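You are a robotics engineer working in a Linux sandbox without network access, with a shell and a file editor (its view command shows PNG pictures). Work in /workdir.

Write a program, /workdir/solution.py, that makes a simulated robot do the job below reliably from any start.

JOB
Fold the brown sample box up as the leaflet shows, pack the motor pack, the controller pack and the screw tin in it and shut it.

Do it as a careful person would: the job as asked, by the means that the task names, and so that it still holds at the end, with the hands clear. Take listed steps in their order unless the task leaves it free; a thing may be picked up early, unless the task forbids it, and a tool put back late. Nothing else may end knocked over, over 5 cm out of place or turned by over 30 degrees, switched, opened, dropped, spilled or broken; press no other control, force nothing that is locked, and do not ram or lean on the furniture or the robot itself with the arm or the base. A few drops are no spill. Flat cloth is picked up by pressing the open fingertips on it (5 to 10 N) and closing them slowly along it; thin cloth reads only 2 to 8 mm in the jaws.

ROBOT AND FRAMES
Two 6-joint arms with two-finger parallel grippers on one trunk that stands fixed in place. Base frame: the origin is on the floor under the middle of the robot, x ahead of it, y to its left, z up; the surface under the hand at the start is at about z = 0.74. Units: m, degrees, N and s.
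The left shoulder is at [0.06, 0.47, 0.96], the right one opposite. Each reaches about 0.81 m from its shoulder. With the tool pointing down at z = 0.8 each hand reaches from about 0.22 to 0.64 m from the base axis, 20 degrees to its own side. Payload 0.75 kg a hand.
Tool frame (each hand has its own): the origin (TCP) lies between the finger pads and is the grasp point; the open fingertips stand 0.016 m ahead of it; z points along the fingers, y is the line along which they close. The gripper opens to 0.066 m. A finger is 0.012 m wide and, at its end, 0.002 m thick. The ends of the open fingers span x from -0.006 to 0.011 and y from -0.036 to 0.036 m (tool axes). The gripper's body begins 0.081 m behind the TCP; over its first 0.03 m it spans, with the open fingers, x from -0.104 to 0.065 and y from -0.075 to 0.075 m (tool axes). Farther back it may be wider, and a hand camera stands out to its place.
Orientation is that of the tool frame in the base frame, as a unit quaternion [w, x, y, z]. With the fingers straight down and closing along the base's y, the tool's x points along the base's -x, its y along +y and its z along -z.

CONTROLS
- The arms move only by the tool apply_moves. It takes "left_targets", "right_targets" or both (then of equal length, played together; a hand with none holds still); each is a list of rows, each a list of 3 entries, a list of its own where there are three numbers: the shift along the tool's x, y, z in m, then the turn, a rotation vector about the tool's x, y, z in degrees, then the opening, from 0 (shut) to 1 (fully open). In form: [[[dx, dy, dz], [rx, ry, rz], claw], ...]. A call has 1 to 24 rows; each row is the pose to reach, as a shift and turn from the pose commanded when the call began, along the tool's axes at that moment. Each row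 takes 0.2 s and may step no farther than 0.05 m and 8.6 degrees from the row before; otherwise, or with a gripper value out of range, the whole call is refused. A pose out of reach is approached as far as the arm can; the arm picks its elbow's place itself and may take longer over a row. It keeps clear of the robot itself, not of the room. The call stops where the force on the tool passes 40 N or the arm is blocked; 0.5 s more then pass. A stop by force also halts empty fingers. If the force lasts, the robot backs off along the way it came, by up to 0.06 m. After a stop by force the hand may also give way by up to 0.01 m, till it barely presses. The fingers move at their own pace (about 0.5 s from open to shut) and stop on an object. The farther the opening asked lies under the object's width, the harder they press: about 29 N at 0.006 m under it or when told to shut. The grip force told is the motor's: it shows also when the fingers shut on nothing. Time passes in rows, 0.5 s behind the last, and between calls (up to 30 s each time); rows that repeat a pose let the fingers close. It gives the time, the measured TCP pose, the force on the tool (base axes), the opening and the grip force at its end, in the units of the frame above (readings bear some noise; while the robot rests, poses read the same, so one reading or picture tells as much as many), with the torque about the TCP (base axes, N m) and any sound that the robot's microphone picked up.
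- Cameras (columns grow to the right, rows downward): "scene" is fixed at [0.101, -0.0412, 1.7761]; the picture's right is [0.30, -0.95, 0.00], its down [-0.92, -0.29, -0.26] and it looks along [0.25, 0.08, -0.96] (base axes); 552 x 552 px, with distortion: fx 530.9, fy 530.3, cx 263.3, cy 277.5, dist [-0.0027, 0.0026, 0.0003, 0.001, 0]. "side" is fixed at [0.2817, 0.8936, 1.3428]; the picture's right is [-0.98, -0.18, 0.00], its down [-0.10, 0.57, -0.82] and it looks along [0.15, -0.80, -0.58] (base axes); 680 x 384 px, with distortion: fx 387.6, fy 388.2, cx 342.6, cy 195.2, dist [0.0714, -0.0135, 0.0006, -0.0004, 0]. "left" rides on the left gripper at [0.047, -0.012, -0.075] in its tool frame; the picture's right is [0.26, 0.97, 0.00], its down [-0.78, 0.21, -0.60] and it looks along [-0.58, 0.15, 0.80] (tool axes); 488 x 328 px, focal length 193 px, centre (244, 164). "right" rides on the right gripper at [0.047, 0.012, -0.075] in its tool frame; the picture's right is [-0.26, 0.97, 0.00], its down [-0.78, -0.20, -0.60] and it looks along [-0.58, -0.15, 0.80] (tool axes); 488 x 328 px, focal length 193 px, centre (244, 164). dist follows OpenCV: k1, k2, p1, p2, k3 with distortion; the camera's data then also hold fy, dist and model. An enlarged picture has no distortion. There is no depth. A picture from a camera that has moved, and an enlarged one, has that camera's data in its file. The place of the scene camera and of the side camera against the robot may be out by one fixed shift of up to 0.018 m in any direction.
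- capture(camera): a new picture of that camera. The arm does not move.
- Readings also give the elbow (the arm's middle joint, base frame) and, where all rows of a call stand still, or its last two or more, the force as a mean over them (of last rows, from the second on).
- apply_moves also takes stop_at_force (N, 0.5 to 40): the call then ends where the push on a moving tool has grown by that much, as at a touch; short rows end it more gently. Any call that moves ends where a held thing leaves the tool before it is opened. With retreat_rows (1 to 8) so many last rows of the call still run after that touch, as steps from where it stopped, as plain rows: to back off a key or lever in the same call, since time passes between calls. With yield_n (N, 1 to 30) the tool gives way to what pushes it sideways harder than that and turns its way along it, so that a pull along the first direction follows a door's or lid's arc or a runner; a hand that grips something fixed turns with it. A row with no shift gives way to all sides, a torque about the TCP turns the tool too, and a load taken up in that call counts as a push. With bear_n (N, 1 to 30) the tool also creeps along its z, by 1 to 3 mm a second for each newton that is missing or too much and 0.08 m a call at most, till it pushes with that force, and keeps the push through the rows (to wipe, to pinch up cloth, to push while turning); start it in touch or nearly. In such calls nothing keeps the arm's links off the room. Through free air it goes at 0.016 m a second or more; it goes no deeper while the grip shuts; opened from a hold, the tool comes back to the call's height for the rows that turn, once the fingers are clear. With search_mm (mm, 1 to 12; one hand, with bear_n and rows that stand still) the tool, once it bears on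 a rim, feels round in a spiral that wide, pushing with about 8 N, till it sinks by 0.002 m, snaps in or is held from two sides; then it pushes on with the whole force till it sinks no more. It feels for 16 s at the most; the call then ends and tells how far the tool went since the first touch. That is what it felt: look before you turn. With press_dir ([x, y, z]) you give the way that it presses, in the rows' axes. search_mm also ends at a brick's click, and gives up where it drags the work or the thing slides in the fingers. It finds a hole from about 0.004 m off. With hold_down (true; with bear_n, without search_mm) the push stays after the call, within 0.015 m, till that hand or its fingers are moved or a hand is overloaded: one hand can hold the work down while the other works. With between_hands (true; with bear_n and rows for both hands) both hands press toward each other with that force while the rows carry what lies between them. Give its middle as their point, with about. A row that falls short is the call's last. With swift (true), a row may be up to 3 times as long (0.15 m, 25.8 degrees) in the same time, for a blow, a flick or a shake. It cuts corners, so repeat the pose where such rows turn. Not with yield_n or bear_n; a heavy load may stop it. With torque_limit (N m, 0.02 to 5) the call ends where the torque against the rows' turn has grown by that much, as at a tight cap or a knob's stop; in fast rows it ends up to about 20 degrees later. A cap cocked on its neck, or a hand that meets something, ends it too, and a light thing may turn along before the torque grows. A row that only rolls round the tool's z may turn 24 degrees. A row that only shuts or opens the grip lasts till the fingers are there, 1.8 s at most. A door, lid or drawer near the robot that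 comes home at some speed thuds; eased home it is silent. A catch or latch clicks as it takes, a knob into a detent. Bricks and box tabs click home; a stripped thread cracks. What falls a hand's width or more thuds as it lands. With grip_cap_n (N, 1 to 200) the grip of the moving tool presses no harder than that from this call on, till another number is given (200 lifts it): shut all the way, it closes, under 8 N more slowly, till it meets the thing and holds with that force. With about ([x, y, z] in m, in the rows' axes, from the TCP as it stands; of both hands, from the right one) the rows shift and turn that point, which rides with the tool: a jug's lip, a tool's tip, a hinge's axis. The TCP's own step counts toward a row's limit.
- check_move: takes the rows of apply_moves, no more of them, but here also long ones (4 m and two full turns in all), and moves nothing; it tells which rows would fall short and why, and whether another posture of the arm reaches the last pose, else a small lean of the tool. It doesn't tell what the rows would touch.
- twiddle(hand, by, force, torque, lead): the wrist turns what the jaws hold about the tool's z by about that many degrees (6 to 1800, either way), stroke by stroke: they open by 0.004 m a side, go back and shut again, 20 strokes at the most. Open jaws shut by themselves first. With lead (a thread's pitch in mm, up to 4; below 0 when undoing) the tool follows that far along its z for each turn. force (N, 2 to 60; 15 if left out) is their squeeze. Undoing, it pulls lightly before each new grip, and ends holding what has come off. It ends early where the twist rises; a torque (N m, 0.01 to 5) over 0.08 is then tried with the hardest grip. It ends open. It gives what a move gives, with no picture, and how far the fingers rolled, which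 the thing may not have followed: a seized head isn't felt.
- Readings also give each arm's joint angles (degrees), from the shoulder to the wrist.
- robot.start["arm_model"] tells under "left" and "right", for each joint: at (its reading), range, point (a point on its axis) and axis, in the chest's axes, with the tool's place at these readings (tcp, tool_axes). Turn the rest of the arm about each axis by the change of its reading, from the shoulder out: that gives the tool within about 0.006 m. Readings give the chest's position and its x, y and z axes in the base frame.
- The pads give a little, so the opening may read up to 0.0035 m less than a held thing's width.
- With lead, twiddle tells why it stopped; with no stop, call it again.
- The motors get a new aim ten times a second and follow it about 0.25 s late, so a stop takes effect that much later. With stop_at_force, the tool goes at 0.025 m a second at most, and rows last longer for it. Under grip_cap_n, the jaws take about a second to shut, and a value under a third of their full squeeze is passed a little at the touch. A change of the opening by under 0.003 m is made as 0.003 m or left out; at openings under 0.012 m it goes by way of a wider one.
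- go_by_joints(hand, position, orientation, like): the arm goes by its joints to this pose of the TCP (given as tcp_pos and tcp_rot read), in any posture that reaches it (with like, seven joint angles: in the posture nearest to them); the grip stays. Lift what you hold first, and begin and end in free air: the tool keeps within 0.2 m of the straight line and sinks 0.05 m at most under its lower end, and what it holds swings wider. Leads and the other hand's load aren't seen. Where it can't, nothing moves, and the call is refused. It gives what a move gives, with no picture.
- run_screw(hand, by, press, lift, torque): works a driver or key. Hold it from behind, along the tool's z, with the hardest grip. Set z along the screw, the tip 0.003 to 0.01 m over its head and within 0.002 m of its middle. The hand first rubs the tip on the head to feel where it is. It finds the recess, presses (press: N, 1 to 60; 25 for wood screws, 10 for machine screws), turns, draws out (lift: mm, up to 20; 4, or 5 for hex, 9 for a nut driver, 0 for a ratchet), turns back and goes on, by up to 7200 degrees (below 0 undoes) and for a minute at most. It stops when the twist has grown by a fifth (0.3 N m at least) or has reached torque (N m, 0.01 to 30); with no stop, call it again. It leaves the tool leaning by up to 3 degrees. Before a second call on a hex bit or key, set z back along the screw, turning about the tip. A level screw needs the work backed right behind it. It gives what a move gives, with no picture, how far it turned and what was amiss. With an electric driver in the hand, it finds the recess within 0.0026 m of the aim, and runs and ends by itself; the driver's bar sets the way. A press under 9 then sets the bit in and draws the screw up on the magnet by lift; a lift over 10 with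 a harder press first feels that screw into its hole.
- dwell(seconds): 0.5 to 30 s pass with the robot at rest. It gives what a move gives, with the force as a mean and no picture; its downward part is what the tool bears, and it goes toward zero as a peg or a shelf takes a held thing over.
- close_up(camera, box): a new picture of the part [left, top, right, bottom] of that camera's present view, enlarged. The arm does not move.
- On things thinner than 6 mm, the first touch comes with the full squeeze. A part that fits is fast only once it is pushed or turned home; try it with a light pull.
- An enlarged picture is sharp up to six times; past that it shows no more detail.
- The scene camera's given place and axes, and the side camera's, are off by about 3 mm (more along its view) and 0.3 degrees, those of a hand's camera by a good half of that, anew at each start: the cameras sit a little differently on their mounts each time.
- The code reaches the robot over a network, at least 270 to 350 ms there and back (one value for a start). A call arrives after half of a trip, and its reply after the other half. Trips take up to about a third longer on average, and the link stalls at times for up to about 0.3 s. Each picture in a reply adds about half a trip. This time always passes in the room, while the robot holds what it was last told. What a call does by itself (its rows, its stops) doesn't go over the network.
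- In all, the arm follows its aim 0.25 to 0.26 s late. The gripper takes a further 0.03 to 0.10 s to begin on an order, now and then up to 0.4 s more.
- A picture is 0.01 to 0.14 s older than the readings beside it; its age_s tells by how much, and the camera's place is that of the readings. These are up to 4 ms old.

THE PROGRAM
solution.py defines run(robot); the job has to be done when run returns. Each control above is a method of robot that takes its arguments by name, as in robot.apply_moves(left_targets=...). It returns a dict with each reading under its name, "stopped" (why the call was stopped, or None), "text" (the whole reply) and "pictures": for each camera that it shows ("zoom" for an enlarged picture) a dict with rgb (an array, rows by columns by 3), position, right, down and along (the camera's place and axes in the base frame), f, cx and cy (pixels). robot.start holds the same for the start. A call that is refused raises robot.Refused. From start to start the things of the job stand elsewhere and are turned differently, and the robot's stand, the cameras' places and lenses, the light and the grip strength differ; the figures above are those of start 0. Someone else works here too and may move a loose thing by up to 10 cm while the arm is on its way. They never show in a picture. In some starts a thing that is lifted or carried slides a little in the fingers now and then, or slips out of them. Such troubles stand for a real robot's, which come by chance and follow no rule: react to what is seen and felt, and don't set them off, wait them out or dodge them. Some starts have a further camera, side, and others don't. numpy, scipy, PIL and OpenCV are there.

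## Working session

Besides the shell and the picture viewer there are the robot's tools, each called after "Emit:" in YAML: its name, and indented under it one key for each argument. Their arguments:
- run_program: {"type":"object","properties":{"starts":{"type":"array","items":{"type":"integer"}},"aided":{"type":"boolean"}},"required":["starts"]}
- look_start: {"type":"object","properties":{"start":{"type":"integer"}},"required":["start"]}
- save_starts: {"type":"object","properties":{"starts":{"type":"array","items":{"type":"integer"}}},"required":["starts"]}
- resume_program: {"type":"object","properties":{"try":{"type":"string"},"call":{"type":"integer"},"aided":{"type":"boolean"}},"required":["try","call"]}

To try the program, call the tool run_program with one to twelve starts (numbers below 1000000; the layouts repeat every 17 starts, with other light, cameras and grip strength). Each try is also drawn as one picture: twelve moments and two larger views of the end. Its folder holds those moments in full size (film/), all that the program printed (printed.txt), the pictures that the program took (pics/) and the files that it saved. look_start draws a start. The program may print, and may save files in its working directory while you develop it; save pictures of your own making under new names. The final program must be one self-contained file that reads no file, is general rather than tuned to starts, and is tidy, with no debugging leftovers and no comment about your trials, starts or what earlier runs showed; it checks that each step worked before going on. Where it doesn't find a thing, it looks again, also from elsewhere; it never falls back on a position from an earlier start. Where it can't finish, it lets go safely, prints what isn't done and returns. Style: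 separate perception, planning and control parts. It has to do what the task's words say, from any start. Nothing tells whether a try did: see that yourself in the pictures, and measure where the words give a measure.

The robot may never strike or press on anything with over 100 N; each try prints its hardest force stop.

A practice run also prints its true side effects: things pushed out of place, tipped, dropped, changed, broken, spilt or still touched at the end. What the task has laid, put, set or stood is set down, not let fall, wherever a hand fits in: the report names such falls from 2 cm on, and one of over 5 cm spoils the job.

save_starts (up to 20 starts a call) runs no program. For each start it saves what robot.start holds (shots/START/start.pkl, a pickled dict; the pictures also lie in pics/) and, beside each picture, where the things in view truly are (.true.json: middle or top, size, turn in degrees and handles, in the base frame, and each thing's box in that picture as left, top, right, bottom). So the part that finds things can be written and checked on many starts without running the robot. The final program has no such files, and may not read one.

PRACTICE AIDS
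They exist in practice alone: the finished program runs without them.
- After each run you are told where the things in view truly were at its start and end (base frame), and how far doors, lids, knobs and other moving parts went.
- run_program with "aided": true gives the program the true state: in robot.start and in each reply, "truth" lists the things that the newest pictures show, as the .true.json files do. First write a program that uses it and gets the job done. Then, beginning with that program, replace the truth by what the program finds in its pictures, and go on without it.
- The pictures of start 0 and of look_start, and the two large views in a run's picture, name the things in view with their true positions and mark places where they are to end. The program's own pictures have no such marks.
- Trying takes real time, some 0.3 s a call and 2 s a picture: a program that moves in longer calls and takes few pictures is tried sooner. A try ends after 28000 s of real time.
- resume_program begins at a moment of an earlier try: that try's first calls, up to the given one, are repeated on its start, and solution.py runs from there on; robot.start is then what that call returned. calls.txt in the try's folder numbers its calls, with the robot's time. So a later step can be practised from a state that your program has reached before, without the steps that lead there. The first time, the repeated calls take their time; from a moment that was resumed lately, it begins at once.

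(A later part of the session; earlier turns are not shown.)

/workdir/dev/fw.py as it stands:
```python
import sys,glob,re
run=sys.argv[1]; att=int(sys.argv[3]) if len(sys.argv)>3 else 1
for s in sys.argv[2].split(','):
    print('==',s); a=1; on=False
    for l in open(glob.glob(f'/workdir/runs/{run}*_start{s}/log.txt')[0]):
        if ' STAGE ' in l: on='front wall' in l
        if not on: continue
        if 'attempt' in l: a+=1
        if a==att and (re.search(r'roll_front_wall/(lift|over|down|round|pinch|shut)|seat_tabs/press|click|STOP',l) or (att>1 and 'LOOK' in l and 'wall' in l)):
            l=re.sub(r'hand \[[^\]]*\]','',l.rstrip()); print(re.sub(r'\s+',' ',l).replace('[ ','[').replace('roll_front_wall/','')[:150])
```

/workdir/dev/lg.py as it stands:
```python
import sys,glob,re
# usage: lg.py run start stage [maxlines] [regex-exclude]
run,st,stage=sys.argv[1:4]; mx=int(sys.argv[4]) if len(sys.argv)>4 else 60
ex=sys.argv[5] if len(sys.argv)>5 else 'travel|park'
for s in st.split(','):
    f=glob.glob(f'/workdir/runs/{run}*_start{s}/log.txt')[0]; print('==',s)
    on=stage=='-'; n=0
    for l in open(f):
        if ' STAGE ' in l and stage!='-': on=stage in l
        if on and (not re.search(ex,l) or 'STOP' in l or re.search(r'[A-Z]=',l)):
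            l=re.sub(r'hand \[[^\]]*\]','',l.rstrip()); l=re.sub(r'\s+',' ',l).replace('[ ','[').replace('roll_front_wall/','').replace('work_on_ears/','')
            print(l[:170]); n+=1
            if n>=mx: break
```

```bash
cd /workdir && sed -n 1,400p src/2_perception.py
```

```text
# =============================================================================
# Perception
# =============================================================================


class Picture:
    """A picture with its camera. Colours are relative to the table's."""

    def __init__(self, data, white=None):
        self.position = vec(*data["position"])
        self.axes = np.array([data["right"], data["down"], data["along"]], float)
        self.focal = vec(data["f"], data.get("fy", data["f"]))
        self.centre = vec(data["cx"], data["cy"])
        self.distortion = data.get("dist")
        self.size = vec(*data["rgb"].shape[1::-1])
        colour = cv2.GaussianBlur(data["rgb"].astype(np.float32), (0, 0), 0.7)
        self.white = self.table_colour(colour) if white is None else white
        self.colour = colour / self.white.astype(np.float32)
        self.light = self.colour.mean(2)
        self.warmth = (self.colour[..., 0] - self.colour[..., 2]) / (3 * self.light + 0.1)

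    def table_colour(self, colour):
        """The usual colour of what is bright and not brown in the working area."""
        x, y = np.meshgrid(np.arange(0.24, 0.56, 0.005), np.arange(-0.3, 0.5, 0.005))
        seen = self.sample(colour, np.stack([x, y, np.full_like(x, TABLE)], -1)).reshape(-1, 3)
        light = seen.sum(1)
        plain = (light > 0) & (seen[:, 0] - seen[:, 2] < 0.08 * light)
        if plain.sum() < 30:
            return np.full(3, np.percentile(colour, 90))
        return np.median(seen[plain & (light >= 0.75 * np.percentile(light[plain], 90))], 0)

    def moved(self, error):
        """The same picture, with its camera shifted and turned (radians) by `error`."""
        picture = copy(self)
        picture.position = self.position + error[:3]
        picture.axes = self.axes @ Rotation.from_rotvec(error[3:]).as_matrix().T
        return picture

    def project(self, points):
        """Pixel positions; points behind the camera land far outside."""
        local = (points - self.position) @ self.axes.T
        x, y = np.moveaxis(local[..., :2] / np.maximum(local[..., 2:], 1e-6), -1, 0).clip(-80, 80)
        if self.distortion is not None:
            k1, k2, p1, p2, k3 = self.distortion
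            r = np.minimum(x * x + y * y, 1.5)
            gain = 1 + r * (k1 + r * (k2 + r * k3))
            x, y = (x * gain + 2 * p1 * x * y + p2 * (r + 2 * x * x),
                    y * gain + 2 * p2 * x * y + p1 * (r + 2 * y * y))
        return np.stack([x, y], -1) * self.focal + self.centre

    def hull_of(self, corners):
        """The outline of a convex body, in sixteenths of a pixel; what is behind the camera is cut off."""
        depth = (corners - self.position) @ self.axes[2] - 0.005
        points = [corners[depth > 0]]
        for corner, behind in zip(corners[depth <= 0], depth[depth <= 0]):
            points.append(corner + (points[0] - corner) * (behind / (behind - depth[depth > 0]))[:, None])
        pixels = np.round(16 * (self.project(np.vstack(points)) - 0.5)).astype(np.int32)
        return cv2.convexHull(pixels) if len(pixels) else np.full((1, 1, 2), -99, np.int32)

    def sample(self, image, points):
        """Values of an image where the points show; zero outside."""
        pixels = (self.project(points) - 0.5).astype(np.float32)
        grid = pixels.reshape(-1, pixels.shape[-2], 2)
        values = cv2.remap(image, grid, None, cv2.INTER_LINEAR)
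        return values.reshape(pixels.shape[:-1] + image.shape[2:])

    def pixel_size(self, points):
        return np.abs((points - self.position) @ self.axes[2]) / self.focal[0]

    def shows(self, points, border=4):
        """Whether points lie within the picture and are not behind the robot's stand."""
        pixels = self.project(points)
        inside = ((pixels > border) & (pixels < self.size - border)).all(-1)
        for height in (STAND_UNDER, STAND_TOP):
            share = (height - points[..., 2]) / (self.position[2] - points[..., 2] + 1e-9)
            crossing = points[..., 0] + share * (self.position[0] - points[..., 0])
            inside &= (crossing > STAND_FRONT) | (share > 1) | (share < 0)
        return inside

    def is_card(self):
        return (self.warmth > 0.1) & (self.light > 0.22)

    def is_table(self):
        return (np.abs(self.warmth + 0.015) < 0.033) & (self.light > 0.66)

    def card_evidence(self):
        plain = (self.warmth < 0.06) & (self.light > 0.55)
        return self.is_card().astype(np.float32) - plain

    def cut_evidence(self, pixel_size):
        """Up to 1 on the thin dark lines and dashes by which the card's cut edges show."""
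        disc = cv2.getStructuringElement(cv2.MORPH_ELLIPSE, (max(5, int(0.006 / pixel_size) | 1),) * 2)
        around = cv2.morphologyEx(self.light, cv2.MORPH_CLOSE, disc)
        depth = (1 - self.light / np.maximum(around, 0.05)) * cv2.dilate(self.is_card().astype(np.uint8), disc)
        return cv2.GaussianBlur(np.clip(5 * depth - 0.3, 0, 1), (0, 0), 0.001 / pixel_size)


class TopView:
    """A grid on a level plane: rows run along the base's y, columns along its x."""

    def __init__(self, x_range, y_range, step, height=TABLE):
        self.corner, self.step = vec(x_range[0], y_range[0]), step
        x, y = np.meshgrid(np.arange(*x_range, step), np.arange(*y_range, step))
        self.points = np.stack([x, y, np.full_like(x, height)], -1)

    @classmethod
    def around(cls, place, half, step, height=TABLE):
        return cls((place.x - half, place.x + half), (place.y - half, place.y + half), step, height)

    def fill(self, polygons):
        """A mask of the convex hulls of the given sets of points."""
        mask = np.zeros(self.points.shape[:2], np.uint8)
        for polygon in polygons:
            cells = np.round(16 * (polygon[:, :2] - self.corner) / self.step).astype(np.int32)
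            cv2.fillConvexPoly(mask, cv2.convexHull(cells), 1, shift=4)
        return mask

    def match(self, image, pattern):
        """How well a square pattern fits with its middle on each cell."""
        scores = cv2.filter2D(image, -1, pattern, borderType=cv2.BORDER_CONSTANT)
        return scores / np.abs(pattern).sum()

    def best_place(self, evidence, shapes, yaws, radius, allowed=None, ignored=()):
        """Where shapes lie best on positive evidence with negative evidence round them."""
        cells = int(radius / self.step)
        frame = TopView.around(Place(0, 0, 0), (cells + 0.25) * self.step, self.step)
        frame.corner = np.full(2, -cells * self.step)
        band = np.ones((2 * int(0.012 / self.step) + 1,) * 2, np.uint8)
        best = (-1, None)
        for yaw in yaws:
            turn = rot_z(yaw)[:2, :2].T
            inside = frame.fill([shape @ turn for shape in shapes])
            inside = cv2.morphologyEx(inside, cv2.MORPH_CLOSE, np.ones((3, 3), np.uint8))
            pattern = 2.0 * inside - cv2.erode(inside, band) - cv2.dilate(inside, band)
            pattern *= 1 - frame.fill([shape @ turn for shape in ignored])
            scores = self.match(evidence, pattern.astype(np.float32))
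            if allowed is not None:
                scores[~allowed] = -1
            cell = np.unravel_index(scores.argmax(), scores.shape)
            if scores[cell] > best[0]:
                best = (scores[cell], Place(*self.points[cell][:2], yaw))
        return best


def cast_on_table(picture, points, height=TABLE):
    """Where the camera sees the points against a level plane."""
    share = (picture.position[2] - height) / np.maximum(picture.position[2] - points[:, 2:], 0.02)
    return picture.position + share * (points - picture.position)


# ----------------------------------------------------------------- the room

class Leaflet(Place):
    """The middle of the leaflet's foot; it leans back along its own x."""

    WIDTH, HEIGHT, LEAN, DEPTH = 0.425, 0.28, 27, 0.17

    def corners(self):
        back = self.HEIGHT * np.tan(np.radians(self.LEAN))
        return self.to_base([(x, side * self.WIDTH / 2, z) for side in (1, -1)
                             for x, z in ((0, 0), (back, self.HEIGHT), (self.DEPTH, 0))])

    def clearance(self, points):
        x, y, z = np.moveaxis(self.to_own(points), -1, 0)
        gaps = np.stack([z * sin(self.LEAN) - x * cos(self.LEAN), np.abs(y) - self.WIDTH / 2,
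                         z - self.HEIGHT])
        return np.linalg.norm(np.maximum(gaps, 0), axis=0) + np.minimum(gaps.max(0), 0)


def find_leaflet(picture):
    view = TopView((0.3, 0.95), (-0.45, 0.8), 0.0025)
    cream = (picture.warmth > 0.02) & (picture.warmth < 0.08) & (picture.light > 0.8)
    evidence = picture.sample(cream.astype(np.float32) - picture.is_table(), view.points)

    def strip(front, back, half):
        return np.array([(front, -half), (back, -half), (back, half), (front, half)])

    def search(yaws):
        return view.best_place(evidence, [strip(0, 0.06, Leaflet.WIDTH / 2)], yaws, 0.25,
                               ignored=[strip(0.025, 0.1, 0.3)])

    score, place = search(search(np.arange(-48, 49, 3))[1].yaw + np.arange(-2, 2.1, 0.5))
    return Leaflet(*place) if score > 0.4 else None


class TableTop:
    """The part of the table that pictures show, as a convex polygon."""

    def __init__(self, pictures):
        view = TopView((0.1, 0.9), (-0.7, 0.8), 0.004)
        mask = np.zeros(view.points.shape[:2], bool)
        for picture in pictures:
            steep = unit(picture.position - view.points)[..., 2] > 0.65
            mask |= steep & (picture.sample(picture.is_table().astype(np.float32), view.points) > 0.5)
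        mask = cv2.morphologyEx(mask.astype(np.uint8), cv2.MORPH_OPEN, np.ones((5, 5), np.uint8))
        _, labels, stats, _ = cv2.connectedComponentsWithStats(mask)
        large = 1 + np.flatnonzero(stats[1:, cv2.CC_STAT_AREA] > 0.1 * stats[1:, cv2.CC_STAT_AREA].max())
        hull = cv2.convexHull(view.points[np.isin(labels, large)][:, :2].astype(np.float32))
        corners = cv2.approxPolyDP(hull, 0.005, True)[:, 0].astype(float)
        along = unit(np.roll(corners, -1, 0) - corners)
        self.inward = np.c_[-along[:, 1], along[:, 0]]
        self.offsets = dot(self.inward, corners)

    def depth(self, points):
        """How far inside the polygon the points lie."""
        return (points[..., :2] @ self.inward.T - self.offsets).min(-1)


# ------------------------------------------------------------------ the box

class BoxModel:
    """The panels of the box at a place, folded by the given angles."""

    NAMES = list(PANELS)
    CORNERS = max(len(panel.outline) for panel in PANELS.values())

    def __init__(self, place, angles):
        self.place, self.angles = place, angles
        frames = panel_frames(place, angles)
        self.turns = np.array([frames[name][0] for name in self.NAMES])
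        self.shifts = np.array([frames[name][1] for name in self.NAMES])

    def from_flat(self, panel, points):
        return apply(self.turns[panel], points) + self.shifts[panel]

    def panel_corners(self):
        return [self.from_flat(index, corners) for index, corners in enumerate(RIMS.corners)]

    def silhouette(self, picture, panels):
        """A mask of the chosen panels in a picture."""
        mask = np.zeros(picture.light.shape, np.uint8)
        for index in np.flatnonzero(panels):
            cv2.fillConvexPoly(mask, picture.hull_of(self.from_flat(index, RIMS.corners[index])), 1, shift=4)
        return mask

    def cut_edges(self, picture, panels):
        """Points on the chosen panels' cut edges that show, and how squarely they face the camera."""
        chosen = panels[RIMS.panel] & RIMS.is_free
        points = self.from_flat(RIMS.panel[chosen], RIMS.point[chosen])
        facing = dot(apply(self.turns[RIMS.panel[chosen]], RIMS.out[chosen]), unit(picture.position - points))
        keep = facing > 0.1
        keep[keep] = self.in_sight(picture, points[keep])
        return points[keep], facing[keep]

    def in_sight(self, picture, points):
        distance = np.linalg.norm(points - picture.position, axis=1)
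        return picture.shows(points) & (self.first_hit(picture.position, points)[1] > distance - 0.003)

    def first_hit(self, eye, targets):
        """The panel that each ray from the eye meets first (-1: none), and how far away."""
        rays = np.einsum("pji,nj->npi", self.turns, unit(targets - eye))
        eyes = np.einsum("pji,pj->pi", self.turns, eye - self.shifts)
        nearest = np.full(rays.shape[:2], np.inf)
        for face in (0, CARD):
            far = (face - eyes[:, 2]) / np.where(rays[..., 2] == 0, 1e-9, rays[..., 2])
            flat = eyes[:, :2] + far[..., None] * rays[..., :2]
            outside = (np.einsum("npi,pki->npk", flat, RIMS.normals) > RIMS.offsets).any(-1)
            nearest = np.minimum(nearest, np.where(outside | (far < 0), np.inf, far))
        return np.where(np.isfinite(nearest.min(1)), nearest.argmin(1), -1), nearest.min(1)

    def crease_motion(self, name, panels, points):
        """How points on the given panels move when a crease folds on by one radian."""
        index = self.NAMES.index(name)
        axis = self.turns[index] @ crease_axis(PANELS[name])
        moved = np.cross(axis, points - self.from_flat(index, PANELS[name].hinge))
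        return moved * RIMS.hangs_on[panels, index][:, None]


class Rims:
    """The edges of the flat panels: as half planes, and as points with outward directions."""

    def __init__(self, spacing=0.004):
        names = BoxModel.NAMES
        self.normals = np.zeros((len(names), BoxModel.CORNERS, 2))
        self.offsets = np.ones((len(names), BoxModel.CORNERS))
        self.hangs_on = np.eye(len(names), dtype=bool)
        rows = []
        for index, panel in enumerate(PANELS.values()):
            if panel.parent:
                self.hangs_on[index] |= self.hangs_on[names.index(panel.parent)]
            for side, (a, b) in enumerate(zip(panel.outline, np.roll(panel.outline, -1, 0))):
                length, along = np.linalg.norm(b - a), unit(b - a)
                out = vec(along[1], -along[0])
                self.normals[index, side], self.offsets[index, side] = out, out @ a
                if length > 0.009:
                    spots = np.linspace(0.003, length - 0.003, int(length / spacing))
                    rows += [(index, *(a + s * along), CARD / 2, *out, 0) for s in spots]
        rows = np.array(rows)
        self.panel, self.point, self.out = rows[:, 0].astype(int), rows[:, 1:4], rows[:, 4:]
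        self.corners = [np.vstack([np.insert(panel.outline, 2, z, 1) for z in (0, CARD)]) for panel in PANELS.values()]
        beyond = np.einsum("ni,pki->npk", (self.point + 0.004 * self.out)[:, :2], self.normals) - self.offsets
        self.is_free = (beyond > 0).any(2).all(1)

    def hanging_on(self, creases):
        """For each panel, whether one of the creases moves it."""
        return self.hangs_on[:, [BoxModel.NAMES.index(name) for name in creases]].any(1)


RIMS = Rims()
Edges = namedtuple("Edges", "panel point normal offset sigma expected")


def peak(values):
    """For each row: where its largest value lies, between the samples, and that value."""
    at = np.clip(values.argmax(1), 1, values.shape[1] - 2)
    before, top, after = (values[np.arange(len(at)), at + k] for k in (-1, 0, 1))
    return at + np.clip(0.5 * (before - after) / np.minimum(before - 2 * top + after, -1e-6), -1, 1), top


def outline_edges(picture, model, reach, ignored):
    """Measures how far the box's outline against the table lies from the model's."""
    point = model.from_flat(RIMS.panel, RIMS.point)
    out, face = apply(model.turns[RIMS.panel], RIMS.out), model.turns[RIMS.panel][..., 2]
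    normal = unit(np.cross(np.cross(face, out), point - picture.position))
    normal *= np.sign(dot(normal, out))[:, None]
    point = point + face * np.sign(dot(normal, face))[:, None] * CARD / 2
    keep = picture.shows(point) & (picture.pixel_size(point) * picture.focal[0] > 0.04) & ~ignored[RIMS.panel]
    for gap in (0.0012, 0.004):
        keep[keep] = model.first_hit(picture.position, (point + gap * normal)[keep])[0] < 0
    panel, point, normal = RIMS.panel[keep], point[keep], normal[keep]
    if not keep.any():
        return Edges(panel, point, normal, np.zeros(0), np.zeros(0), 0)

    step = np.maximum(picture.pixel_size(point), 0.0004) / 2
    count = int(np.clip(reach / np.median(step), 5, 90)) + 6
    spots = point[:, None] + (np.arange(-count, count + 1) * step[:, None])[..., None] * normal[:, None]
    warmth, light = picture.sample(picture.warmth, spots), picture.sample(picture.light, spots)
    drop = (warmth[:, :-4] - warmth[:, 4:])[:, 4:-4]
    card_to_table = ((warmth[:, :-12] > 0.09) & (light[:, :-12] > 0.2)
                     & (warmth[:, 12:] < 0.07) & (light[:, 12:] > 0.42))
    at, strength = peak(np.where(card_to_table, drop, 0))
    found = strength > 0.035
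    offset = (at - count + 6) * step
    in_sight = (light[:, count - 6] > 0.3) & (light[:, count + 6] > 0.42)
    return Edges(panel[found], point[found], normal[found], offset[found],
                 (0.0003 + step)[found], (in_sight | found).sum())


Fit = namedtuple("Fit", "place angles errors information matched expected")


def fit_box(views, place, angles, unknown=(), place_sigma=0.02, reaches=(0.01, 0.005, 0.003, 0.002)):
    """Fits the box's place, its bent creases and the cameras' errors to pictures.

    `views` holds pictures, each with the usual shift and turn (radians) of its camera.
    What hangs on the `unknown` creases is left out.
    """
    creases = [name for name, angle in angles.items() if angle > 5]
    own = 3 + len(creases)
    sigma = np.r_[place_sigma, place_sigma, place_sigma / 0.15, np.full(len(creases), 0.04),
                  np.repeat([view[1:] for view in views], 3)]
    state = np.zeros(len(sigma))

    def current():
        turned = {name: angles[name] + np.degrees(state[3 + k]) for k, name in enumerate(creases)}
        return Place(place.x + state[0], place.y + state[1], place.yaw + np.degrees(state[2])), angles | turned

    for reach in reaches:
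        model = BoxModel(*current())
        rows, offsets, sigmas, expected = [], [], [], 0
        for k, view in enumerate(views):
            columns = slice(own + 6 * k, own + 6 * k + 6)
            picture = view[0].moved(state[columns])
            edges = outline_edges(picture, model, reach, RIMS.hanging_on(unknown))
            row = np.zeros((len(edges.offset), len(state)))
            row[:, :2] = edges.normal[:, :2]
            row[:, 2] = np.cross(edges.point - model.place.origin, edges.normal)[:, 2]
            for column, name in enumerate(creases, 3):
                row[:, column] = dot(model.crease_motion(name, edges.panel, edges.point), edges.normal)
            row[:, columns] = -np.c_[edges.normal, np.cross(edges.point - picture.position, edges.normal)]
            rows, offsets, sigmas = rows + [row], offsets + [edges.offset], sigmas + [edges.sigma]
            expected += edges.expected
        rows, offsets, sigmas = np.vstack(rows), np.concatenate(offsets), np.concatenate(sigmas)
        change = np.zeros(len(state))
        for width in np.geomspace(reach / 2, reach / 8, 6):
            # Neighbouring points of an edge err alike, so each counts only in part.
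            scale = np.hypot(sigmas, width)
            weights = 0.2 / scale**2 / (1 + ((offsets - rows @ change) / scale)**2)**2
            information = rows.T @ (rows * weights[:, None])
            change = np.linalg.solve(information + np.diag(sigma**-2.0),
                                     rows.T @ (weights * offsets) - state / sigma**2)
        state += change
    matched = (np.abs(offsets - rows @ change) < 0.0005 + 1.5 * sigmas).sum()
    return Fit(*current(), state[own:].reshape(-1, 6), information, matched, expected)


class CreaseGauge:
    """Rates angles for some creases by what one picture shows of the panels that hang on them."""

    CUT_WORTH = 40

    def __init__(self, picture, model, creases):
        self.picture, self.moving = picture, RIMS.hanging_on(creases)
        corners = np.vstack([points for points, moves in zip(model.panel_corners(), self.moving) if moves])
        size = max(np.linalg.norm(corners.mean(0) - picture.position), 0.1) / picture.focal[0]
        self.card = picture.card_evidence() * (1 - model.silhouette(picture, ~self.moving)) * (size / MM)**2
        self.cuts = picture.cut_evidence(size) - 0.15 * (picture.light > 0.4).astype(np.float32)
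        fixed = ~self.moving[RIMS.panel]
        rims = model.from_flat(RIMS.panel[fixed], RIMS.point[fixed])
        for x, y in picture.project(rims[model.in_sight(picture, rims)]):
```

```bash
cd /workdir && sed -n 400,470p src/2_perception.py; grep -n "def plan_stages" -A62 src/4_planner.py
```

```text
        for x, y in picture.project(rims[model.in_sight(picture, rims)]):
            cv2.circle(self.cuts, (int(x), int(y)), int(0.0028 / size), 0, -1)

    def rating(self, model):
        """In square mm of card that lies where the model has it; a cut edge counts as a strip."""
        points, facing = model.cut_edges(self.picture, self.moving)
        cuts = self.picture.sample(self.cuts, points) @ np.minimum(2 * facing, 1) if len(points) else 0
        return cv2.sumElems(self.card * model.silhouette(self.picture, self.moving))[0] + self.CUT_WORTH * cuts


MOST_BENT = {"side": 100, "back ear": 110, "front ear": 110, "front wall": 100, "inner wall": 130,
             "wing": 110, "flap": 92, "back wall": 95, "lid": 100}


def measure_creases(pictures, place, angles, creases):
    """The angles of one or two creases that fit the pictures best. Unseen creases keep theirs."""
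    ranges = {name: (0, MOST_BENT[name.removeprefix("far ").removeprefix("near ")]) for name in creases}
    gauges = [CreaseGauge(picture, BoxModel(place, angles), ranges) for picture in pictures]

    def rating(values):
        model = BoxModel(place, angles | dict(zip(ranges, values)))
        doubt = sum(min(abs(value - angles[name]), 30) for name, value in zip(ranges, values))
        return sum(gauge.rating(model) for gauge in gauges) - 3 * doubt

    step = 2.0 * 2**len(ranges) - 1
    best = max(product(*(np.arange(low, high + 1, step) for low, high in ranges.values())), key=rating)
    while step > 0.8:
        step /= 2
        best = max(product(*([value - step, value, value + step] for value in best)), key=rating)
    return dict(zip(ranges, best))


def search_box(picture, place, angles, distance, turn, step=0.004):
    """Looks for the box within `distance` and `turn` of a place, by its shape alone."""
    model = BoxModel(place, angles)
    shapes = [place.to_own(cast_on_table(picture, corners))[:, :2] for corners in model.panel_corners()]
    radius = np.linalg.norm(np.vstack(shapes), axis=1).max() + 0.02
    view = TopView.around(place, distance + radius, step)
    evidence = picture.sample(picture.card_evidence(), view.points)
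    allowed = np.linalg.norm(view.points - place.origin, axis=-1) < distance
    yaws = place.yaw + np.arange(-turn, turn + 1, 3)
    return view.best_place(evidence, shapes, yaws, radius, allowed)


def calibrate(scene_pictures, hand_views, misalignments, place):
    """Finds the errors of the scene camera and of both arms from pictures of the flat blank.

    `hand_views` holds (hand, joint angles, picture). Sets the terms of the
    misalignments; returns the blank's place, the scene camera's error and how
    many views of each hand were of use.
    """
    scene_sigma = vec(0.01, 0.01, 0.01, 0.005, 0.005, 0.005)
    place_sigma = vec(0.05, 0.05, 0.2)
    state = np.zeros(45)
    for attempt in range(4):
        scene_error = state[3:9] * scene_sigma
        shift = state[:3] * place_sigma
        blank = Place(place.x + shift[0], place.y + shift[1], place.yaw + np.degrees(shift[2]))
        views = [(None, picture.moved(scene_error), slice(3, 9), np.diag(scene_sigma))
                 for picture in scene_pictures]
        for hand, joints, picture in hand_views:
            arm, first = misalignments[hand], 9 + 18 * HANDS.index(hand)
            picture = picture.moved(arm.camera_error(joints, picture.position))
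            views.append((hand, picture, slice(first, first + 18), arm.camera_jacobian(joints, picture.position)))
        rows, values, used = [], [], dict.fromkeys((None,) + HANDS, 0)
        for hand, picture, columns, jacobian in views:
            measured = locate_camera(picture, blank, rough=hand is not None and attempt == 0)
            if measured is None:
                continue
            error, information = measured
            row = np.zeros((6, len(state)))
10:def plan_stages():
11-    def fold(name, along, length, roll, angle):
12-        return Stage(name, {"fold": astride_paths("left", name, along, length, roll)}, {name: angle}, [name])
13-
14-    def ears(name, hold, end, paths, angle):
15-        names = [f"{side} {end} ear" for side in SIDES]
16-        return Stage(name, {"hold": hold, **dict(zip(names, paths))}, dict.fromkeys(names, angle), names)
17-
18-    return [
19-        fold("far side", 0.02, 0.0493, 44, 75),
20-        fold("near side", -0.02, 0.0493, 44, 75),
21-        ears("back ears", hold_paths("right", -0.11), "back", [ear_paths("left", x, 1) for x in SIDES.values()], 75),
22-        ears("front ears", hold_paths("left", 0.15), "front", [ear_paths("right", x, -1) for x in SIDES.values()], 75),
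23-        Stage("front wall", {"fold": astride_paths("right", "inner wall", 0, 0.046, 40),
24-                             "hold": [side_grip_path("left", -1, 0.03, 25, spin, 10) for spin in (90, -90)],
25-                             "roll": roll_paths(), "seat": seat_paths()},
26-              {"front wall": 89, "wall top": 86, "inner wall": 94, "far side": 90, "near side": 90,
27-               "far front ear": 90, "near front ear": 90}, ["front wall", "inner wall"]),
28-        ears("ears tucked", top_press_paths(), "back", [tuck_paths(x) for x in SIDES.values()], 88),
29-        fold("near wing", -0.013, 0.0395, 44, 93),
30-        fold("far wing", 0.013, 0.0395, 44, 93),
31-        fold("flap", 0, 0.0406, 35, 45),
32-        Stage("packing", {name: slot_paths(name) for name in ITEMS}, {}, []),
33-        Stage("lid", {"hold": front_grip_paths(), "raise": raise_paths(), "push": lid_push_paths(),
34-                      "guide": flap_push_paths()}, {"back wall": 90, "lid": 90, "flap": 90}, ["back wall", "lid"]),
35-    ]
36-
37-
38-def box_points(place, angles, cell=0.02):
39-    return thinned(BoxModel(place, angles).from_flat(RIMS.panel, RIMS.point), cell)
40-
41-
42-def item_points(name, place):
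43-    rim = item_rim(name)[0]
44-    return place.to_base(np.vstack([rim, rim * (0.5, 0.5, 1), rim * (1, 1, 0.4)]))
45-
46-
47-def spread(places, points):
48-    """Points given in a thing's own frame, for each of the places (rows of x, y, yaw)."""
49-    origins = np.insert(places[:, :2], 2, TABLE, 1)
50-    return points @ np.swapaxes(rot_z(places[:, 2]), 1, 2) + origins[:, None]
51-
52-
53-def passage(start, goal, step=0.02):
54-    count = int(start.distance(goal) / step) + 2
55-    return [start.toward(goal, share) for share in np.linspace(0, 1, count)]
56-
57-
58-class Room:
59-    """Tells how much room paths leave to the arms' limits and the fixed things.
60-
61-    Room is in mm; a degree left to a joint counts for two.
62-    """
63-
64-    def __init__(self, linkages, table, leaflet):
65-        self.linkages, self.table, self.leaflet = linkages, table, leaflet
66-
67-    def clearance(self, points):
68-        stand = np.maximum(points[..., 0] - STAND_FRONT, points[..., 2] - STAND_TOP)
69-        return np.minimum(stand + 0.01, self.leaflet.clearance(points)) / MM
70-
71-    def of_path(self, path, places):
72-        places = np.array(places, float).reshape(-1, 3)
```

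```bash
cd /workdir && python3 dev/lg.py 063 1 "front wall" 75 | cut -c1-150 | grep -v "^[0-9]* LOOK.*\[\]$" | tail -62; python3 dev/lg.py 063 7 "front wall" 200 | cut -c1-150 | sed -n '/attempt 1/,/attempt 2/p' | head -40
```

```text
195 withdraw r lag [2 0 -1] F [0 0 -2] op 65.6/0
200 pinch/grip l lag [-4 1 -2] F [-2 3 2] op 12.1/1
201 pinch/shut l lag [-3 0 -1] F [-2 3 2] op 1.9/27 NS=89
202 hold l lag [-3 0 -2] F [-1 0 14] op 1.9/27
208 approach/hover r lag [2 0 1] F [3 2 -1] op 0.0/22
209 lift r lag [3 -5 -2] F [-1 -3 -3] op 0.0/21 FW=42 WT=15 IW=26 NFE=85
210 lift r lag [3 -3 0] F [-6 -3 3] op 59.8/0 FW=84 WT=12 IW=22 FS=70 FFE=87 NFE=89
211 over r lag [7 -1 5] F [6 0 1] op 47.8/1 FW=90 WT=41 IW=31 FS=89 FFE=90
212 down r lag [6 4 11] F [3 3 5] op 34.3/1 FW=86 WT=90 IW=34
213 round r lag [3 0 3] F [-3 0 5] op 33.0/1 FW=88 WT=97 IW=39
214 round r lag [3 -4 1] F [-4 -4 7] op 24.7/5 IW=51
215 pinch_double_wall/sink r lag [2 0 -1] F [-1 -2 7] op 40.5/27 WT=93 IW=46
216 pinch_double_wall/pinch r lag [0 6 0] F [2 5 -3] op 37.7/27 WT=81 IW=62
217 pinch_double_wall/shut r lag [0 5 -1] F [5 6 -4] op 32.6/22 FW=86 WT=52 IW=96 NS=91
217 TRUE [('wall top', 52.0, 0), ('inner wall', 96.2, 0)] tilt 1
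218 pinch_double_wall/sink r lag [2 -5 -1] F [-5 -6 6] op 32.3/4 WT=57 IW=93
219 pinch_double_wall/pinch r lag [0 3 -1] F [6 7 -4] op 30.4/23 WT=51 IW=100
220 pinch_double_wall/shut r lag [-1 3 -1] F [5 6 -5] op 29.4/25 WT=44 IW=108
220 TRUE [('wall top', 44.4, 0), ('inner wall', 107.6, 0)] tilt 1
221 pinch_double_wall/sink r lag [1 -3 -1] F [-4 -5 6] op 34.3/3 WT=58 IW=89
222 pinch_double_wall/pinch r lag [0 5 -1] F [6 8 -3] op 30.8/26 WT=52 IW=98
223 pinch_double_wall/shut r lag [-1 5 0] F [5 6 -5] op 29.4/22 WT=45 IW=107
223 TRUE [('wall top', 45.0, 0), ('inner wall', 107.0, 0)] tilt 1
224 leave l lag [-2 0 -1] F [0 1 -2] op 29.9/0 NS=89
227 seat_tabs/touch l lag [-2 1 -2] F [-1 2 2] op 0.0/20
228 seat_tabs/press l lag [-4 14 -25] F [1 0 17] op 0.0/19
229 seat_tabs/shut r lag [1 1 2] F [2 3 -4] op 29.6/8
229 TRUE [('wall top', 44.2, 0), ('inner wall', 107.9, 0)] tilt 2
230 seat_tabs/shut r lag [1 1 2] F [2 2 -3] op 29.6/6
230 TRUE [('wall top', 44.2, 0), ('inner wall', 107.9, 0)] tilt 2
231 seat_tabs/shut r lag [1 1 3] F [2 3 -3] op 29.8/3
231 TRUE [('wall top', 44.2, 0), ('inner wall', 107.9, 0)] tilt 2
232 seat_tabs/shut r lag [1 1 3] F [1 3 -3] op 29.8/3
232 TRUE [('wall top', 44.2, 0), ('inner wall', 107.8, 0)] tilt 2
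233 seat_tabs/shut r lag [1 1 3] F [2 2 -4] op 29.8/3
233 TRUE [('wall top', 44.2, 0), ('inner wall', 107.9, 0)] tilt 2
234 seat_tabs/touch l lag [2 2 -2] F [1 -3 -2] op 0.0/19 WT=52 IW=98
235 pinch_double_wall/sink r lag [1 -3 0] F [-4 -5 7] op 32.8/0 WT=54 IW=96
236 pinch_double_wall/pinch r lag [-1 2 0] F [5 5 -1] op 30.3/25 WT=49 IW=102
237 pinch_double_wall/shut r lag [1 2 1] F [5 4 -3] op 29.9/24 WT=47 IW=104
237 TRUE [('wall top', 47.2, 0), ('inner wall', 104.4, 0)] tilt 1
238 pinch_double_wall/sink r lag [2 -3 0] F [-5 -6 6] op 32.8/6 IW=99
239 pinch_double_wall/pinch r lag [-1 2 0] F [5 5 -1] op 32.1/26 IW=101
240 pinch_double_wall/shut r lag [1 1 0] F [3 4 -4] op 32.0/25 WT=45
240 TRUE [('wall top', 45.1, 0), ('inner wall', 102.9, 0)] tilt 2
241 pinch_double_wall/sink r lag [1 -4 0] F [-5 -6 6] op 37.1/16 FW=84 WT=43 IW=95
242 pinch_double_wall/pinch r lag [-1 1 -1] F [4 5 -1] op 36.4/26 WT=40 IW=98
243 pinch_double_wall/shut r lag [2 1 1] F [4 4 -2] op 36.2/25 WT=38 IW=100
243 TRUE [('wall top', 38.1, 0), ('inner wall', 100.0, 0)] tilt 1
244 seat_tabs/touch l lag [1 0 4] F [1 -3 -1] op 0.0/20
245 seat_tabs/press l lag [-2 13 -23] F [0 2 18] op 0.0/20 IW=102
246 seat_tabs/shut r lag [2 -1 1] F [1 1 -6] op 36.0/9
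246 TRUE [('wall top', 37.0, 0), ('inner wall', 101.6, 0)] tilt 2
247 seat_tabs/shut r lag [3 -1 1] F [4 4 -2] op 35.9/5 WT=45 IW=97
247 TRUE [('wall top', 44.9, 0), ('inner wall', 96.8, 0)] tilt 2
248 seat_tabs/shut r lag [2 -1 1] F [4 3 -3] op 35.9/5
248 TRUE [('wall top', 46.2, 0), ('inner wall', 95.6, 0)] tilt 2
249 seat_tabs/shut r lag [2 -1 1] F [1 1 -3] op 36.0/3 WT=47 IW=95
249 TRUE [('wall top', 47.3, 0), ('inner wall', 94.7, 0)] tilt 2
250 seat_tabs/shut r lag [2 -1 2] F [1 1 -3] op 36.0/3
250 TRUE [('wall top', 48.2, 0), ('inner wall', 94.0, 0)] tilt 2
251 seat_tabs/touch l lag [1 4 -4] F [-1 -1 -3] op 0.0/20 WT=50 IW=91
239 front wall, attempt 1: dev abort roll
240 clear_hands/withdraw r lag [-2 0 -1] F [0 0 -3] op 40.0/0 FW=50 WT=53 IW=32 FS=77 FFE=76 NFE=86
241 clear_hands/withdraw l lag [-2 0 -2] F [0 0 -2] op 17.8/0 NS=75 NFE=76 NBE=74
244 LOOK [0.398 -0.057 2.466] vs true [4.5 -0.1] -0.5 tilt 0 232/243 [('front wall', 60, 49.5), ('inner wall', 75, 32.3)]
248 LOOK [0.398 -0.057 2.458] vs true [4.4 -0.3] -0.5 tilt 0 372/391 []
249 unroll/hold l lag [-1 0 0] F [0 0 24] op 45.9/0
251 unroll/sweep+leave r lag [0 5 -1] F [3 4 -1] op 0.0/27 FW=-0 WT=26 IW=21
252 unroll/sweep+leave r lag [0 1 -2] F [1 0 -3] op 0.0/26 FW=14 WT=11 IW=24
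253 unroll/leave l lag [0 1 -3] F [0 0 -2] op 45.9/0
257 TRUE [('front wall', 14.4, 4), ('wall top', 11.1, 4), ('inner wall', 23.6, 4)] tilt 0
258 LOOK [0.398 -0.058 2.453] vs true [4.4 0.5] -0.5 tilt 0 171/175 [('front wall', 20, 14.4), ('inner wall', 30, 23.6)]
262 LOOK [0.399 -0.057 2.498] vs true [4.5 0.6] -0.5 tilt 0 348/363 []
263 pinch/grip l lag [2 1 0] F [-2 3 1] op 11.8/0
264 pinch/shut l lag [4 1 0] F [-2 3 2] op 1.9/33 NS=89
265 hold l lag [5 0 0] F [-2 4 16] op 1.9/33
269 LOOK [0.403 -0.059 2.776] vs true [4.2 0.1] -0.2 tilt 0 347/352 []
270 approach/hover r lag [2 -2 0] F [-3 0 2] op 0.0/23
271 lift r lag [4 -2 1] F [-1 -1 -3] op 0.0/24 FW=16 WT=22 IW=31
272 lift r lag [3 -3 2] F [-5 -2 1] op 59.9/0 NFE=78
273 over r lag [6 -3 0] F [8 2 -3] op 46.2/1 FW=12 FS=89
274 down r lag [4 -4 -3] F [-1 0 -1] op 36.6/0 FS=84 FFE=74
275 round r lag [1 -7 -5] F [-4 -2 0] op 32.2/0 WT=12 IW=26 FS=64 FFE=71
276 round r lag [3 -6 -3] F [-4 -4 1] op 24.1/1 FFE=87
277 pinch_double_wall/sink r lag [3 -5 0] F [-7 -6 5] op 34.0/0 FFE=89
278 pinch_double_wall/pinch r lag [4 -1 -1] F [5 5 -1] op 5.9/1 FS=66 FFE=99
279 pinch_double_wall/shut r lag [4 -2 0] F [5 5 -3] op 0.4/33 FFE=90
279 TRUE [('wall top', 12.3, 0), ('inner wall', 26.2, 0)] tilt 1
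280 leave l lag [4 -2 -3] F [0 0 -2] op 30.0/0 FW=14 NS=75 NFE=76
283 seat_tabs/touch l lag [-1 0 1] F [1 0 2] op 0.0/25
284 seat_tabs/press l lag [-9 23 -47] F [-1 1 6] op 0.0/25 NS=62
285 seat_tabs/shut r lag [6 -3 2] F [4 3 -4] op 0.4/33
285 TRUE [('wall top', 12.3, 0), ('inner wall', 26.2, 0)] tilt 2
286 seat_tabs/shut r lag [6 -3 3] F [3 2 -3] op 0.4/33
286 TRUE [('wall top', 12.3, 0), ('inner wall', 26.2, 0)] tilt 2
287 seat_tabs/shut r lag [6 -3 3] F [3 3 -2] op 0.4/34 FS=64
287 TRUE [('wall top', 12.3, 0), ('inner wall', 26.2, 0)] tilt 2
288 seat_tabs/shut r lag [6 -3 3] F [3 2 -3] op 0.4/33
288 TRUE [('wall top', 12.3, 0), ('inner wall', 26.2, 0)] tilt 2
289 seat_tabs/shut r lag [6 -3 3] F [3 2 -3] op 0.4/33
289 TRUE [('wall top', 12.3, 0), ('inner wall', 26.2, 0)] tilt 2
```

```bash
cd /workdir && for s in 0 3 4 5 6 8 10 11; do echo == $s; python3 dev/lg.py 063 $s "front wall" 60 | grep -E "^[0-9]+ (down|round|pinch_double|seat_tabs/(press|shut))" | sed 's/pinch_double_wall.//; s/seat_tabs.//' | cut -c1-110 | head -12; done
```

```text
== 0
210 down r lag [7 4 10] F [3 3 4] op 35.2/1 FW=85 WT=77 IW=54
211 round r lag [3 0 3] F [-2 0 5] op 32.6/2 FW=87 WT=87
212 round r lag [3 -3 0] F [-4 -4 5] op 24.8/4 WT=92 IW=57
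213 sink r lag [3 -4 -1] F [-4 -6 4] op 32.6/2 WT=96
214 pinch r lag [4 -3 -1] F [5 3 -3] op 8.9/15 FW=90 WT=72 IW=109
215 shut r lag [4 -2 -1] F [5 4 -4] op 8.5/15
220 press l lag [-1 2 -1] F [2 -4 21] op 0.0/20 WT=78 IW=102
221 shut r lag [4 -2 1] F [3 3 -6] op 8.5/15 WT=80 IW=100 heard: click, click
== 3
231 down r lag [4 5 9] F [0 0 3] op 37.3/1 FW=88 WT=97 STOP stopped in row 8 (right hand): the held thing left
232 down l lag [-1 2 -2] F [1 -1 6] op 2.1/21 | r lag [3 2 4] F [5 4 9] op 37.5/1 IW=39
233 round r lag [1 -1 -2] F [-2 0 5] op 32.9/1 IW=46
234 round r lag [1 -6 -5] F [2 1 0] op 23.2/5 IW=60 STOP stopped in row 1 (right hand): the held thing left th
235 round l lag [-2 2 -2] F [0 -1 5] op 2.1/21 | r lag [0 -5 -4] F [1 -1 -2] op 23.0/5
236 sink r lag [2 -3 1] F [-5 -6 10] op 34.3/0 IW=55
237 pinch r lag [2 1 1] F [4 4 1] op 19.1/18 WT=78 IW=90
238 shut r lag [3 -2 -1] F [6 5 -3] op 8.5/16 FW=90 WT=71 IW=109
243 press l lag [-3 3 -2] F [-1 1 24] op 0.0/16 WT=82 IW=98 heard: click, click
== 4
260 down r lag [5 5 8] F [3 1 4] op 36.5/1 FW=89 WT=97 IW=35
261 round r lag [2 2 2] F [-2 -1 5] op 32.5/2 IW=42
262 round r lag [2 -2 0] F [1 0 1] op 24.5/3 IW=56 STOP stopped in row 1 (right hand): the held thing left the
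263 round l lag [0 1 -1] F [4 -8 6] op 2.1/28 | r lag [1 -1 -1] F [2 3 2] op 24.5/3
264 sink r lag [-1 -1 1] F [-7 -7 12] op 32.7/2
265 pinch r lag [0 0 1] F [3 3 1] op 8.7/28 WT=71 IW=110
266 shut r lag [-1 2 -1] F [5 5 -3] op 8.6/20
271 press l lag [-1 2 -3] F [3 -3 24] op 0.0/20 WT=77 IW=104
272 shut r lag [-1 -1 -1] F [2 4 -4] op 8.6/20 WT=80 IW=100 heard: click, click
== 5
246 down r lag [5 4 11] F [3 3 4] op 34.7/1 FW=84 WT=83 IW=38
247 round r lag [5 -2 3] F [-2 -1 5] op 32.8/1 FW=86 IW=52
248 round r lag [5 -5 1] F [-3 -4 5] op 25.2/4 WT=87 IW=60
249 sink r lag [4 -6 -1] F [-2 -4 3] op 34.4/2 FW=88 WT=96 IW=54
250 pinch r lag [4 -6 -2] F [2 0 -3] op 8.8/14 WT=72 IW=108
251 shut r lag [4 -4 -2] F [6 4 -4] op 8.6/15
256 press l lag [-1 -2 0] F [2 -1 23] op 0.0/21 WT=78 IW=103
257 shut r lag [3 -4 0] F [2 1 -7] op 8.6/15 WT=80 IW=100 heard: click, click
== 6
236 down r lag [8 5 13] F [3 2 5] op 36.0/1 FW=84 WT=85 IW=35
237 round r lag [8 -2 6] F [0 0 6] op 32.8/3 FW=87 IW=48
238 round r lag [7 -2 2] F [-1 1 2] op 24.4/2 WT=96 IW=52 STOP stopped in row 1 (right hand): the held thing l
239 round l lag [-3 1 -1] F [2 -6 7] op 2.0/23 | r lag [5 -2 3] F [5 2 0] op 24.6/2 IW=50
240 sink r lag [0 -3 -2] F [-4 -5 6] op 33.0/2 FW=88 IW=56
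241 pinch r lag [-1 0 -2] F [3 2 0] op 14.6/14 WT=71 IW=102
242 shut r lag [0 0 -3] F [4 5 -4] op 8.6/17 IW=109 FS=88
247 press l lag [-1 1 -2] F [0 -3 25] op 0.0/18 WT=80 IW=100 heard: click, click
== 8
253 down r lag [5 5 10] F [4 3 4] op 34.6/1 FW=86 WT=89 IW=38
254 round r lag [2 -1 2] F [-2 -1 4] op 32.3/2 FW=88 WT=97 IW=42
255 round r lag [1 -4 -1] F [0 0 1] op 24.0/5 IW=54 STOP stopped in row 1 (right hand): the held thing left th
256 round l lag [-1 1 -2] F [3 -7 6] op 1.9/33 | r lag [2 -2 0] F [-2 -1 4] op 23.7/4
257 sink r lag [0 -2 0] F [-4 -4 9] op 32.3/2 IW=56
258 pinch r lag [1 0 0] F [2 4 -1] op 8.5/20 FW=90 WT=71 IW=109
259 shut r lag [0 1 -2] F [5 6 -4] op 8.5/20
264 press l lag [1 2 0] F [1 -3 25] op 0.0/25 WT=74 IW=106
265 shut r lag [0 -1 -1] F [2 3 -6] op 8.5/21 WT=79 IW=102
266 shut r lag [0 -2 -1] F [2 3 -6] op 8.5/21 heard: click, click
== 10
231 down r lag [2 8 12] F [6 6 4] op 36.5/1 FW=87 WT=96 IW=21
232 round r lag [3 3 7] F [2 2 3] op 33.0/2 IW=31
233 round r lag [5 -2 5] F [-3 -2 -1] op 23.0/8 IW=49 STOP stopped in row 1 (right hand): the held thing left 
234 round l lag [0 2 -2] F [4 -8 6] op 2.0/27 | r lag [2 -1 0] F [-1 -2 6] op 22.7/4 IW=56
235 sink r lag [-2 0 0] F [-6 -6 8] op 34.0/1 IW=54
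236 pinch r lag [-2 2 0] F [3 5 1] op 15.5/19 FW=89 WT=73 IW=100
237 shut r lag [-2 1 -2] F [5 6 -4] op 8.5/27 WT=70 IW=110
242 press l lag [0 1 -1] F [1 -1 24] op 0.0/21
243 shut r lag [0 -1 -2] F [4 6 -6] op 9.0/8 WT=82 IW=99 heard: click, click
== 11
228 down r lag [7 3 9] F [3 2 4] op 36.0/0 FW=88 WT=96 IW=34
229 round r lag [6 0 4] F [-2 -1 5] op 32.2/2 IW=39
230 round r lag [5 -1 0] F [-3 -3 5] op 26.1/3 IW=50
231 sink r lag [3 -3 -1] F [-4 -5 4] op 33.1/2 IW=55
232 pinch r lag [3 -2 -1] F [5 4 0] op 11.7/12 FW=90 WT=70 IW=107 FS=88
233 shut r lag [3 -1 -2] F [5 5 -4] op 8.6/19 IW=109
238 press l lag [-3 3 -4] F [0 -3 25] op 0.0/21 WT=73 IW=107
239 shut r lag [3 -2 0] F [4 4 -6] op 8.6/19 WT=77 IW=103
240 shut r lag [3 -2 0] F [4 2 -6] op 8.6/19 WT=80 IW=101 heard: click, click
```

```bash
cd /workdir && python3 dev/fw.py 062 1,3,6,11,0,2,5 | grep -E "==|round|pinch|shut" | cut -c1-120 | awk '/==/{n=0} n++<7'; grep -n "pinch=\|shut=" /tmp/src_before_062/3_paths.py | cut -c1-220
```

```text
== 1
221 round r lag [3 1 3] F [-2 -2 5] op 32.6/2 FW=88 WT=97 IW=39
222 round r lag [3 -2 1] F [-4 -4 6] op 25.3/4 IW=50
223 pinch r lag [6 3 9] F [-4 -4 7] op 14.5/23 WT=76 IW=94
224 shut r lag [6 3 9] F [-3 -4 6] op 14.3/23
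== 3
233 round r lag [4 1 2] F [-2 0 6] op 32.7/2 FW=88 WT=96 IW=44
234 round r lag [4 -2 -1] F [1 1 -1] op 25.3/3 IW=55 STOP stopped in row 1 (right hand): the held thing left the tool; t
235 round l lag [2 3 -2] F [4 -5 4] op 2.1/21 | r lag [3 -3 0] F [6 4 -1] op 25.3/3
236 pinch r lag [1 4 6] F [-2 -2 8] op 20.0/19 WT=88 IW=75
237 shut r lag [1 4 6] F [-4 -5 8] op 19.8/19
== 6
237 round r lag [5 -1 4] F [-2 -1 7] op 33.0/2 WT=97 IW=36
238 round r lag [4 -5 2] F [-4 -4 5] op 22.2/6 IW=52
239 pinch r lag [5 2 8] F [-3 -3 10] op 17.6/24 WT=86 IW=78
240 shut r lag [5 2 8] F [-4 -6 9] op 17.6/24
== 11
228 round r lag [4 -1 5] F [-1 -1 6] op 32.0/1 FW=87 WT=89 IW=48
229 round r lag [4 -4 2] F [-3 -3 4] op 22.7/4 WT=93 IW=58
230 pinch r lag [5 1 10] F [-4 -5 10] op 13.8/26 FW=89 WT=75 IW=95 FS=88
231 shut r lag [5 1 10] F [-3 -4 10] op 13.5/26
== 0
209 round r lag [4 0 4] F [-2 -2 5] op 32.9/2 FW=87 WT=87
210 round r lag [3 -2 2] F [-2 -2 6] op 24.8/3 WT=93 IW=55
211 pinch r lag [5 1 10] F [-4 -5 8] op 12.9/28 FW=89 WT=74 IW=98
212 shut r lag [5 1 10] F [-4 -6 7] op 12.6/27
218 seat_tabs/shut r lag [6 2 8] F [0 0 4] op 9.2/8 WT=87 IW=93 heard: click, click
== 2
225 round r lag [6 0 6] F [-1 -1 6] op 32.8/2 FW=87 WT=88 IW=47
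226 round r lag [4 -4 2] F [0 1 0] op 22.6/5 WT=93 IW=57 STOP stopped in row 1 (right hand): the held thing left the too
227 round l lag [0 1 0] F [4 -5 7] op 2.0/23 | r lag [2 -1 -1] F [0 -2 6] op 23.0/4 WT=96
228 pinch r lag [2 3 6] F [-1 -1 10] op 8.2/31 FW=90 WT=74 IW=106
229 shut r lag [2 3 6] F [-3 -2 8] op 8.2/31
235 seat_tabs/shut r lag [3 3 4] F [0 0 3] op 9.0/9 WT=87 IW=94 heard: click, click
== 5
237 round r lag [4 -1 5] F [-2 -2 6] op 32.2/4 FW=85 WT=76 IW=56
238 round r lag [4 -4 1] F [1 0 0] op 25.0/3 FW=88 IW=72 STOP stopped in row 1 (right hand): the held thing left the too
239 round l lag [-1 1 -3] F [2 -4 9] op 2.0/27 | r lag [4 -4 0] F [2 -2 6] op 24.8/2
240 pinch r lag [4 1 5] F [-1 -2 6] op 8.3/27 FW=90 WT=71 IW=109
241 shut r lag [4 1 5] F [-4 -2 7] op 8.3/27
247 seat_tabs/shut r lag [4 1 4] F [0 -1 5] op 9.0/9 WT=82 IW=99 heard: click, click
190:                shut=[at(0.017, 0)], hold=[at(0.017, 0, down=press)],
287:            pinch=[at((64, 25, 16), 5, 0, 28), at((64, 22, 12), -5, 0, 26), at((64, 17, 10), -1, 0, 20, 14),
289:            shut=[at((64, 3.5, 9), 1)], leave=[at((64, 3.5, 9), 1, claw=26)] * 3 + [at((64, 3.5, 90), 1, claw=26)])
336:        return Path("right", hover=[at(0.07, 0.03)], grip=[at(0.02, 0.03), at(0.02, 0.018)], shut=[at(0.02, 0)],
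353:                    grip=[at(*keys[0], 0.024, off=-3)] + [at(*keys[0], 0.012)] * 2, shut=[at(*keys[0])],
```

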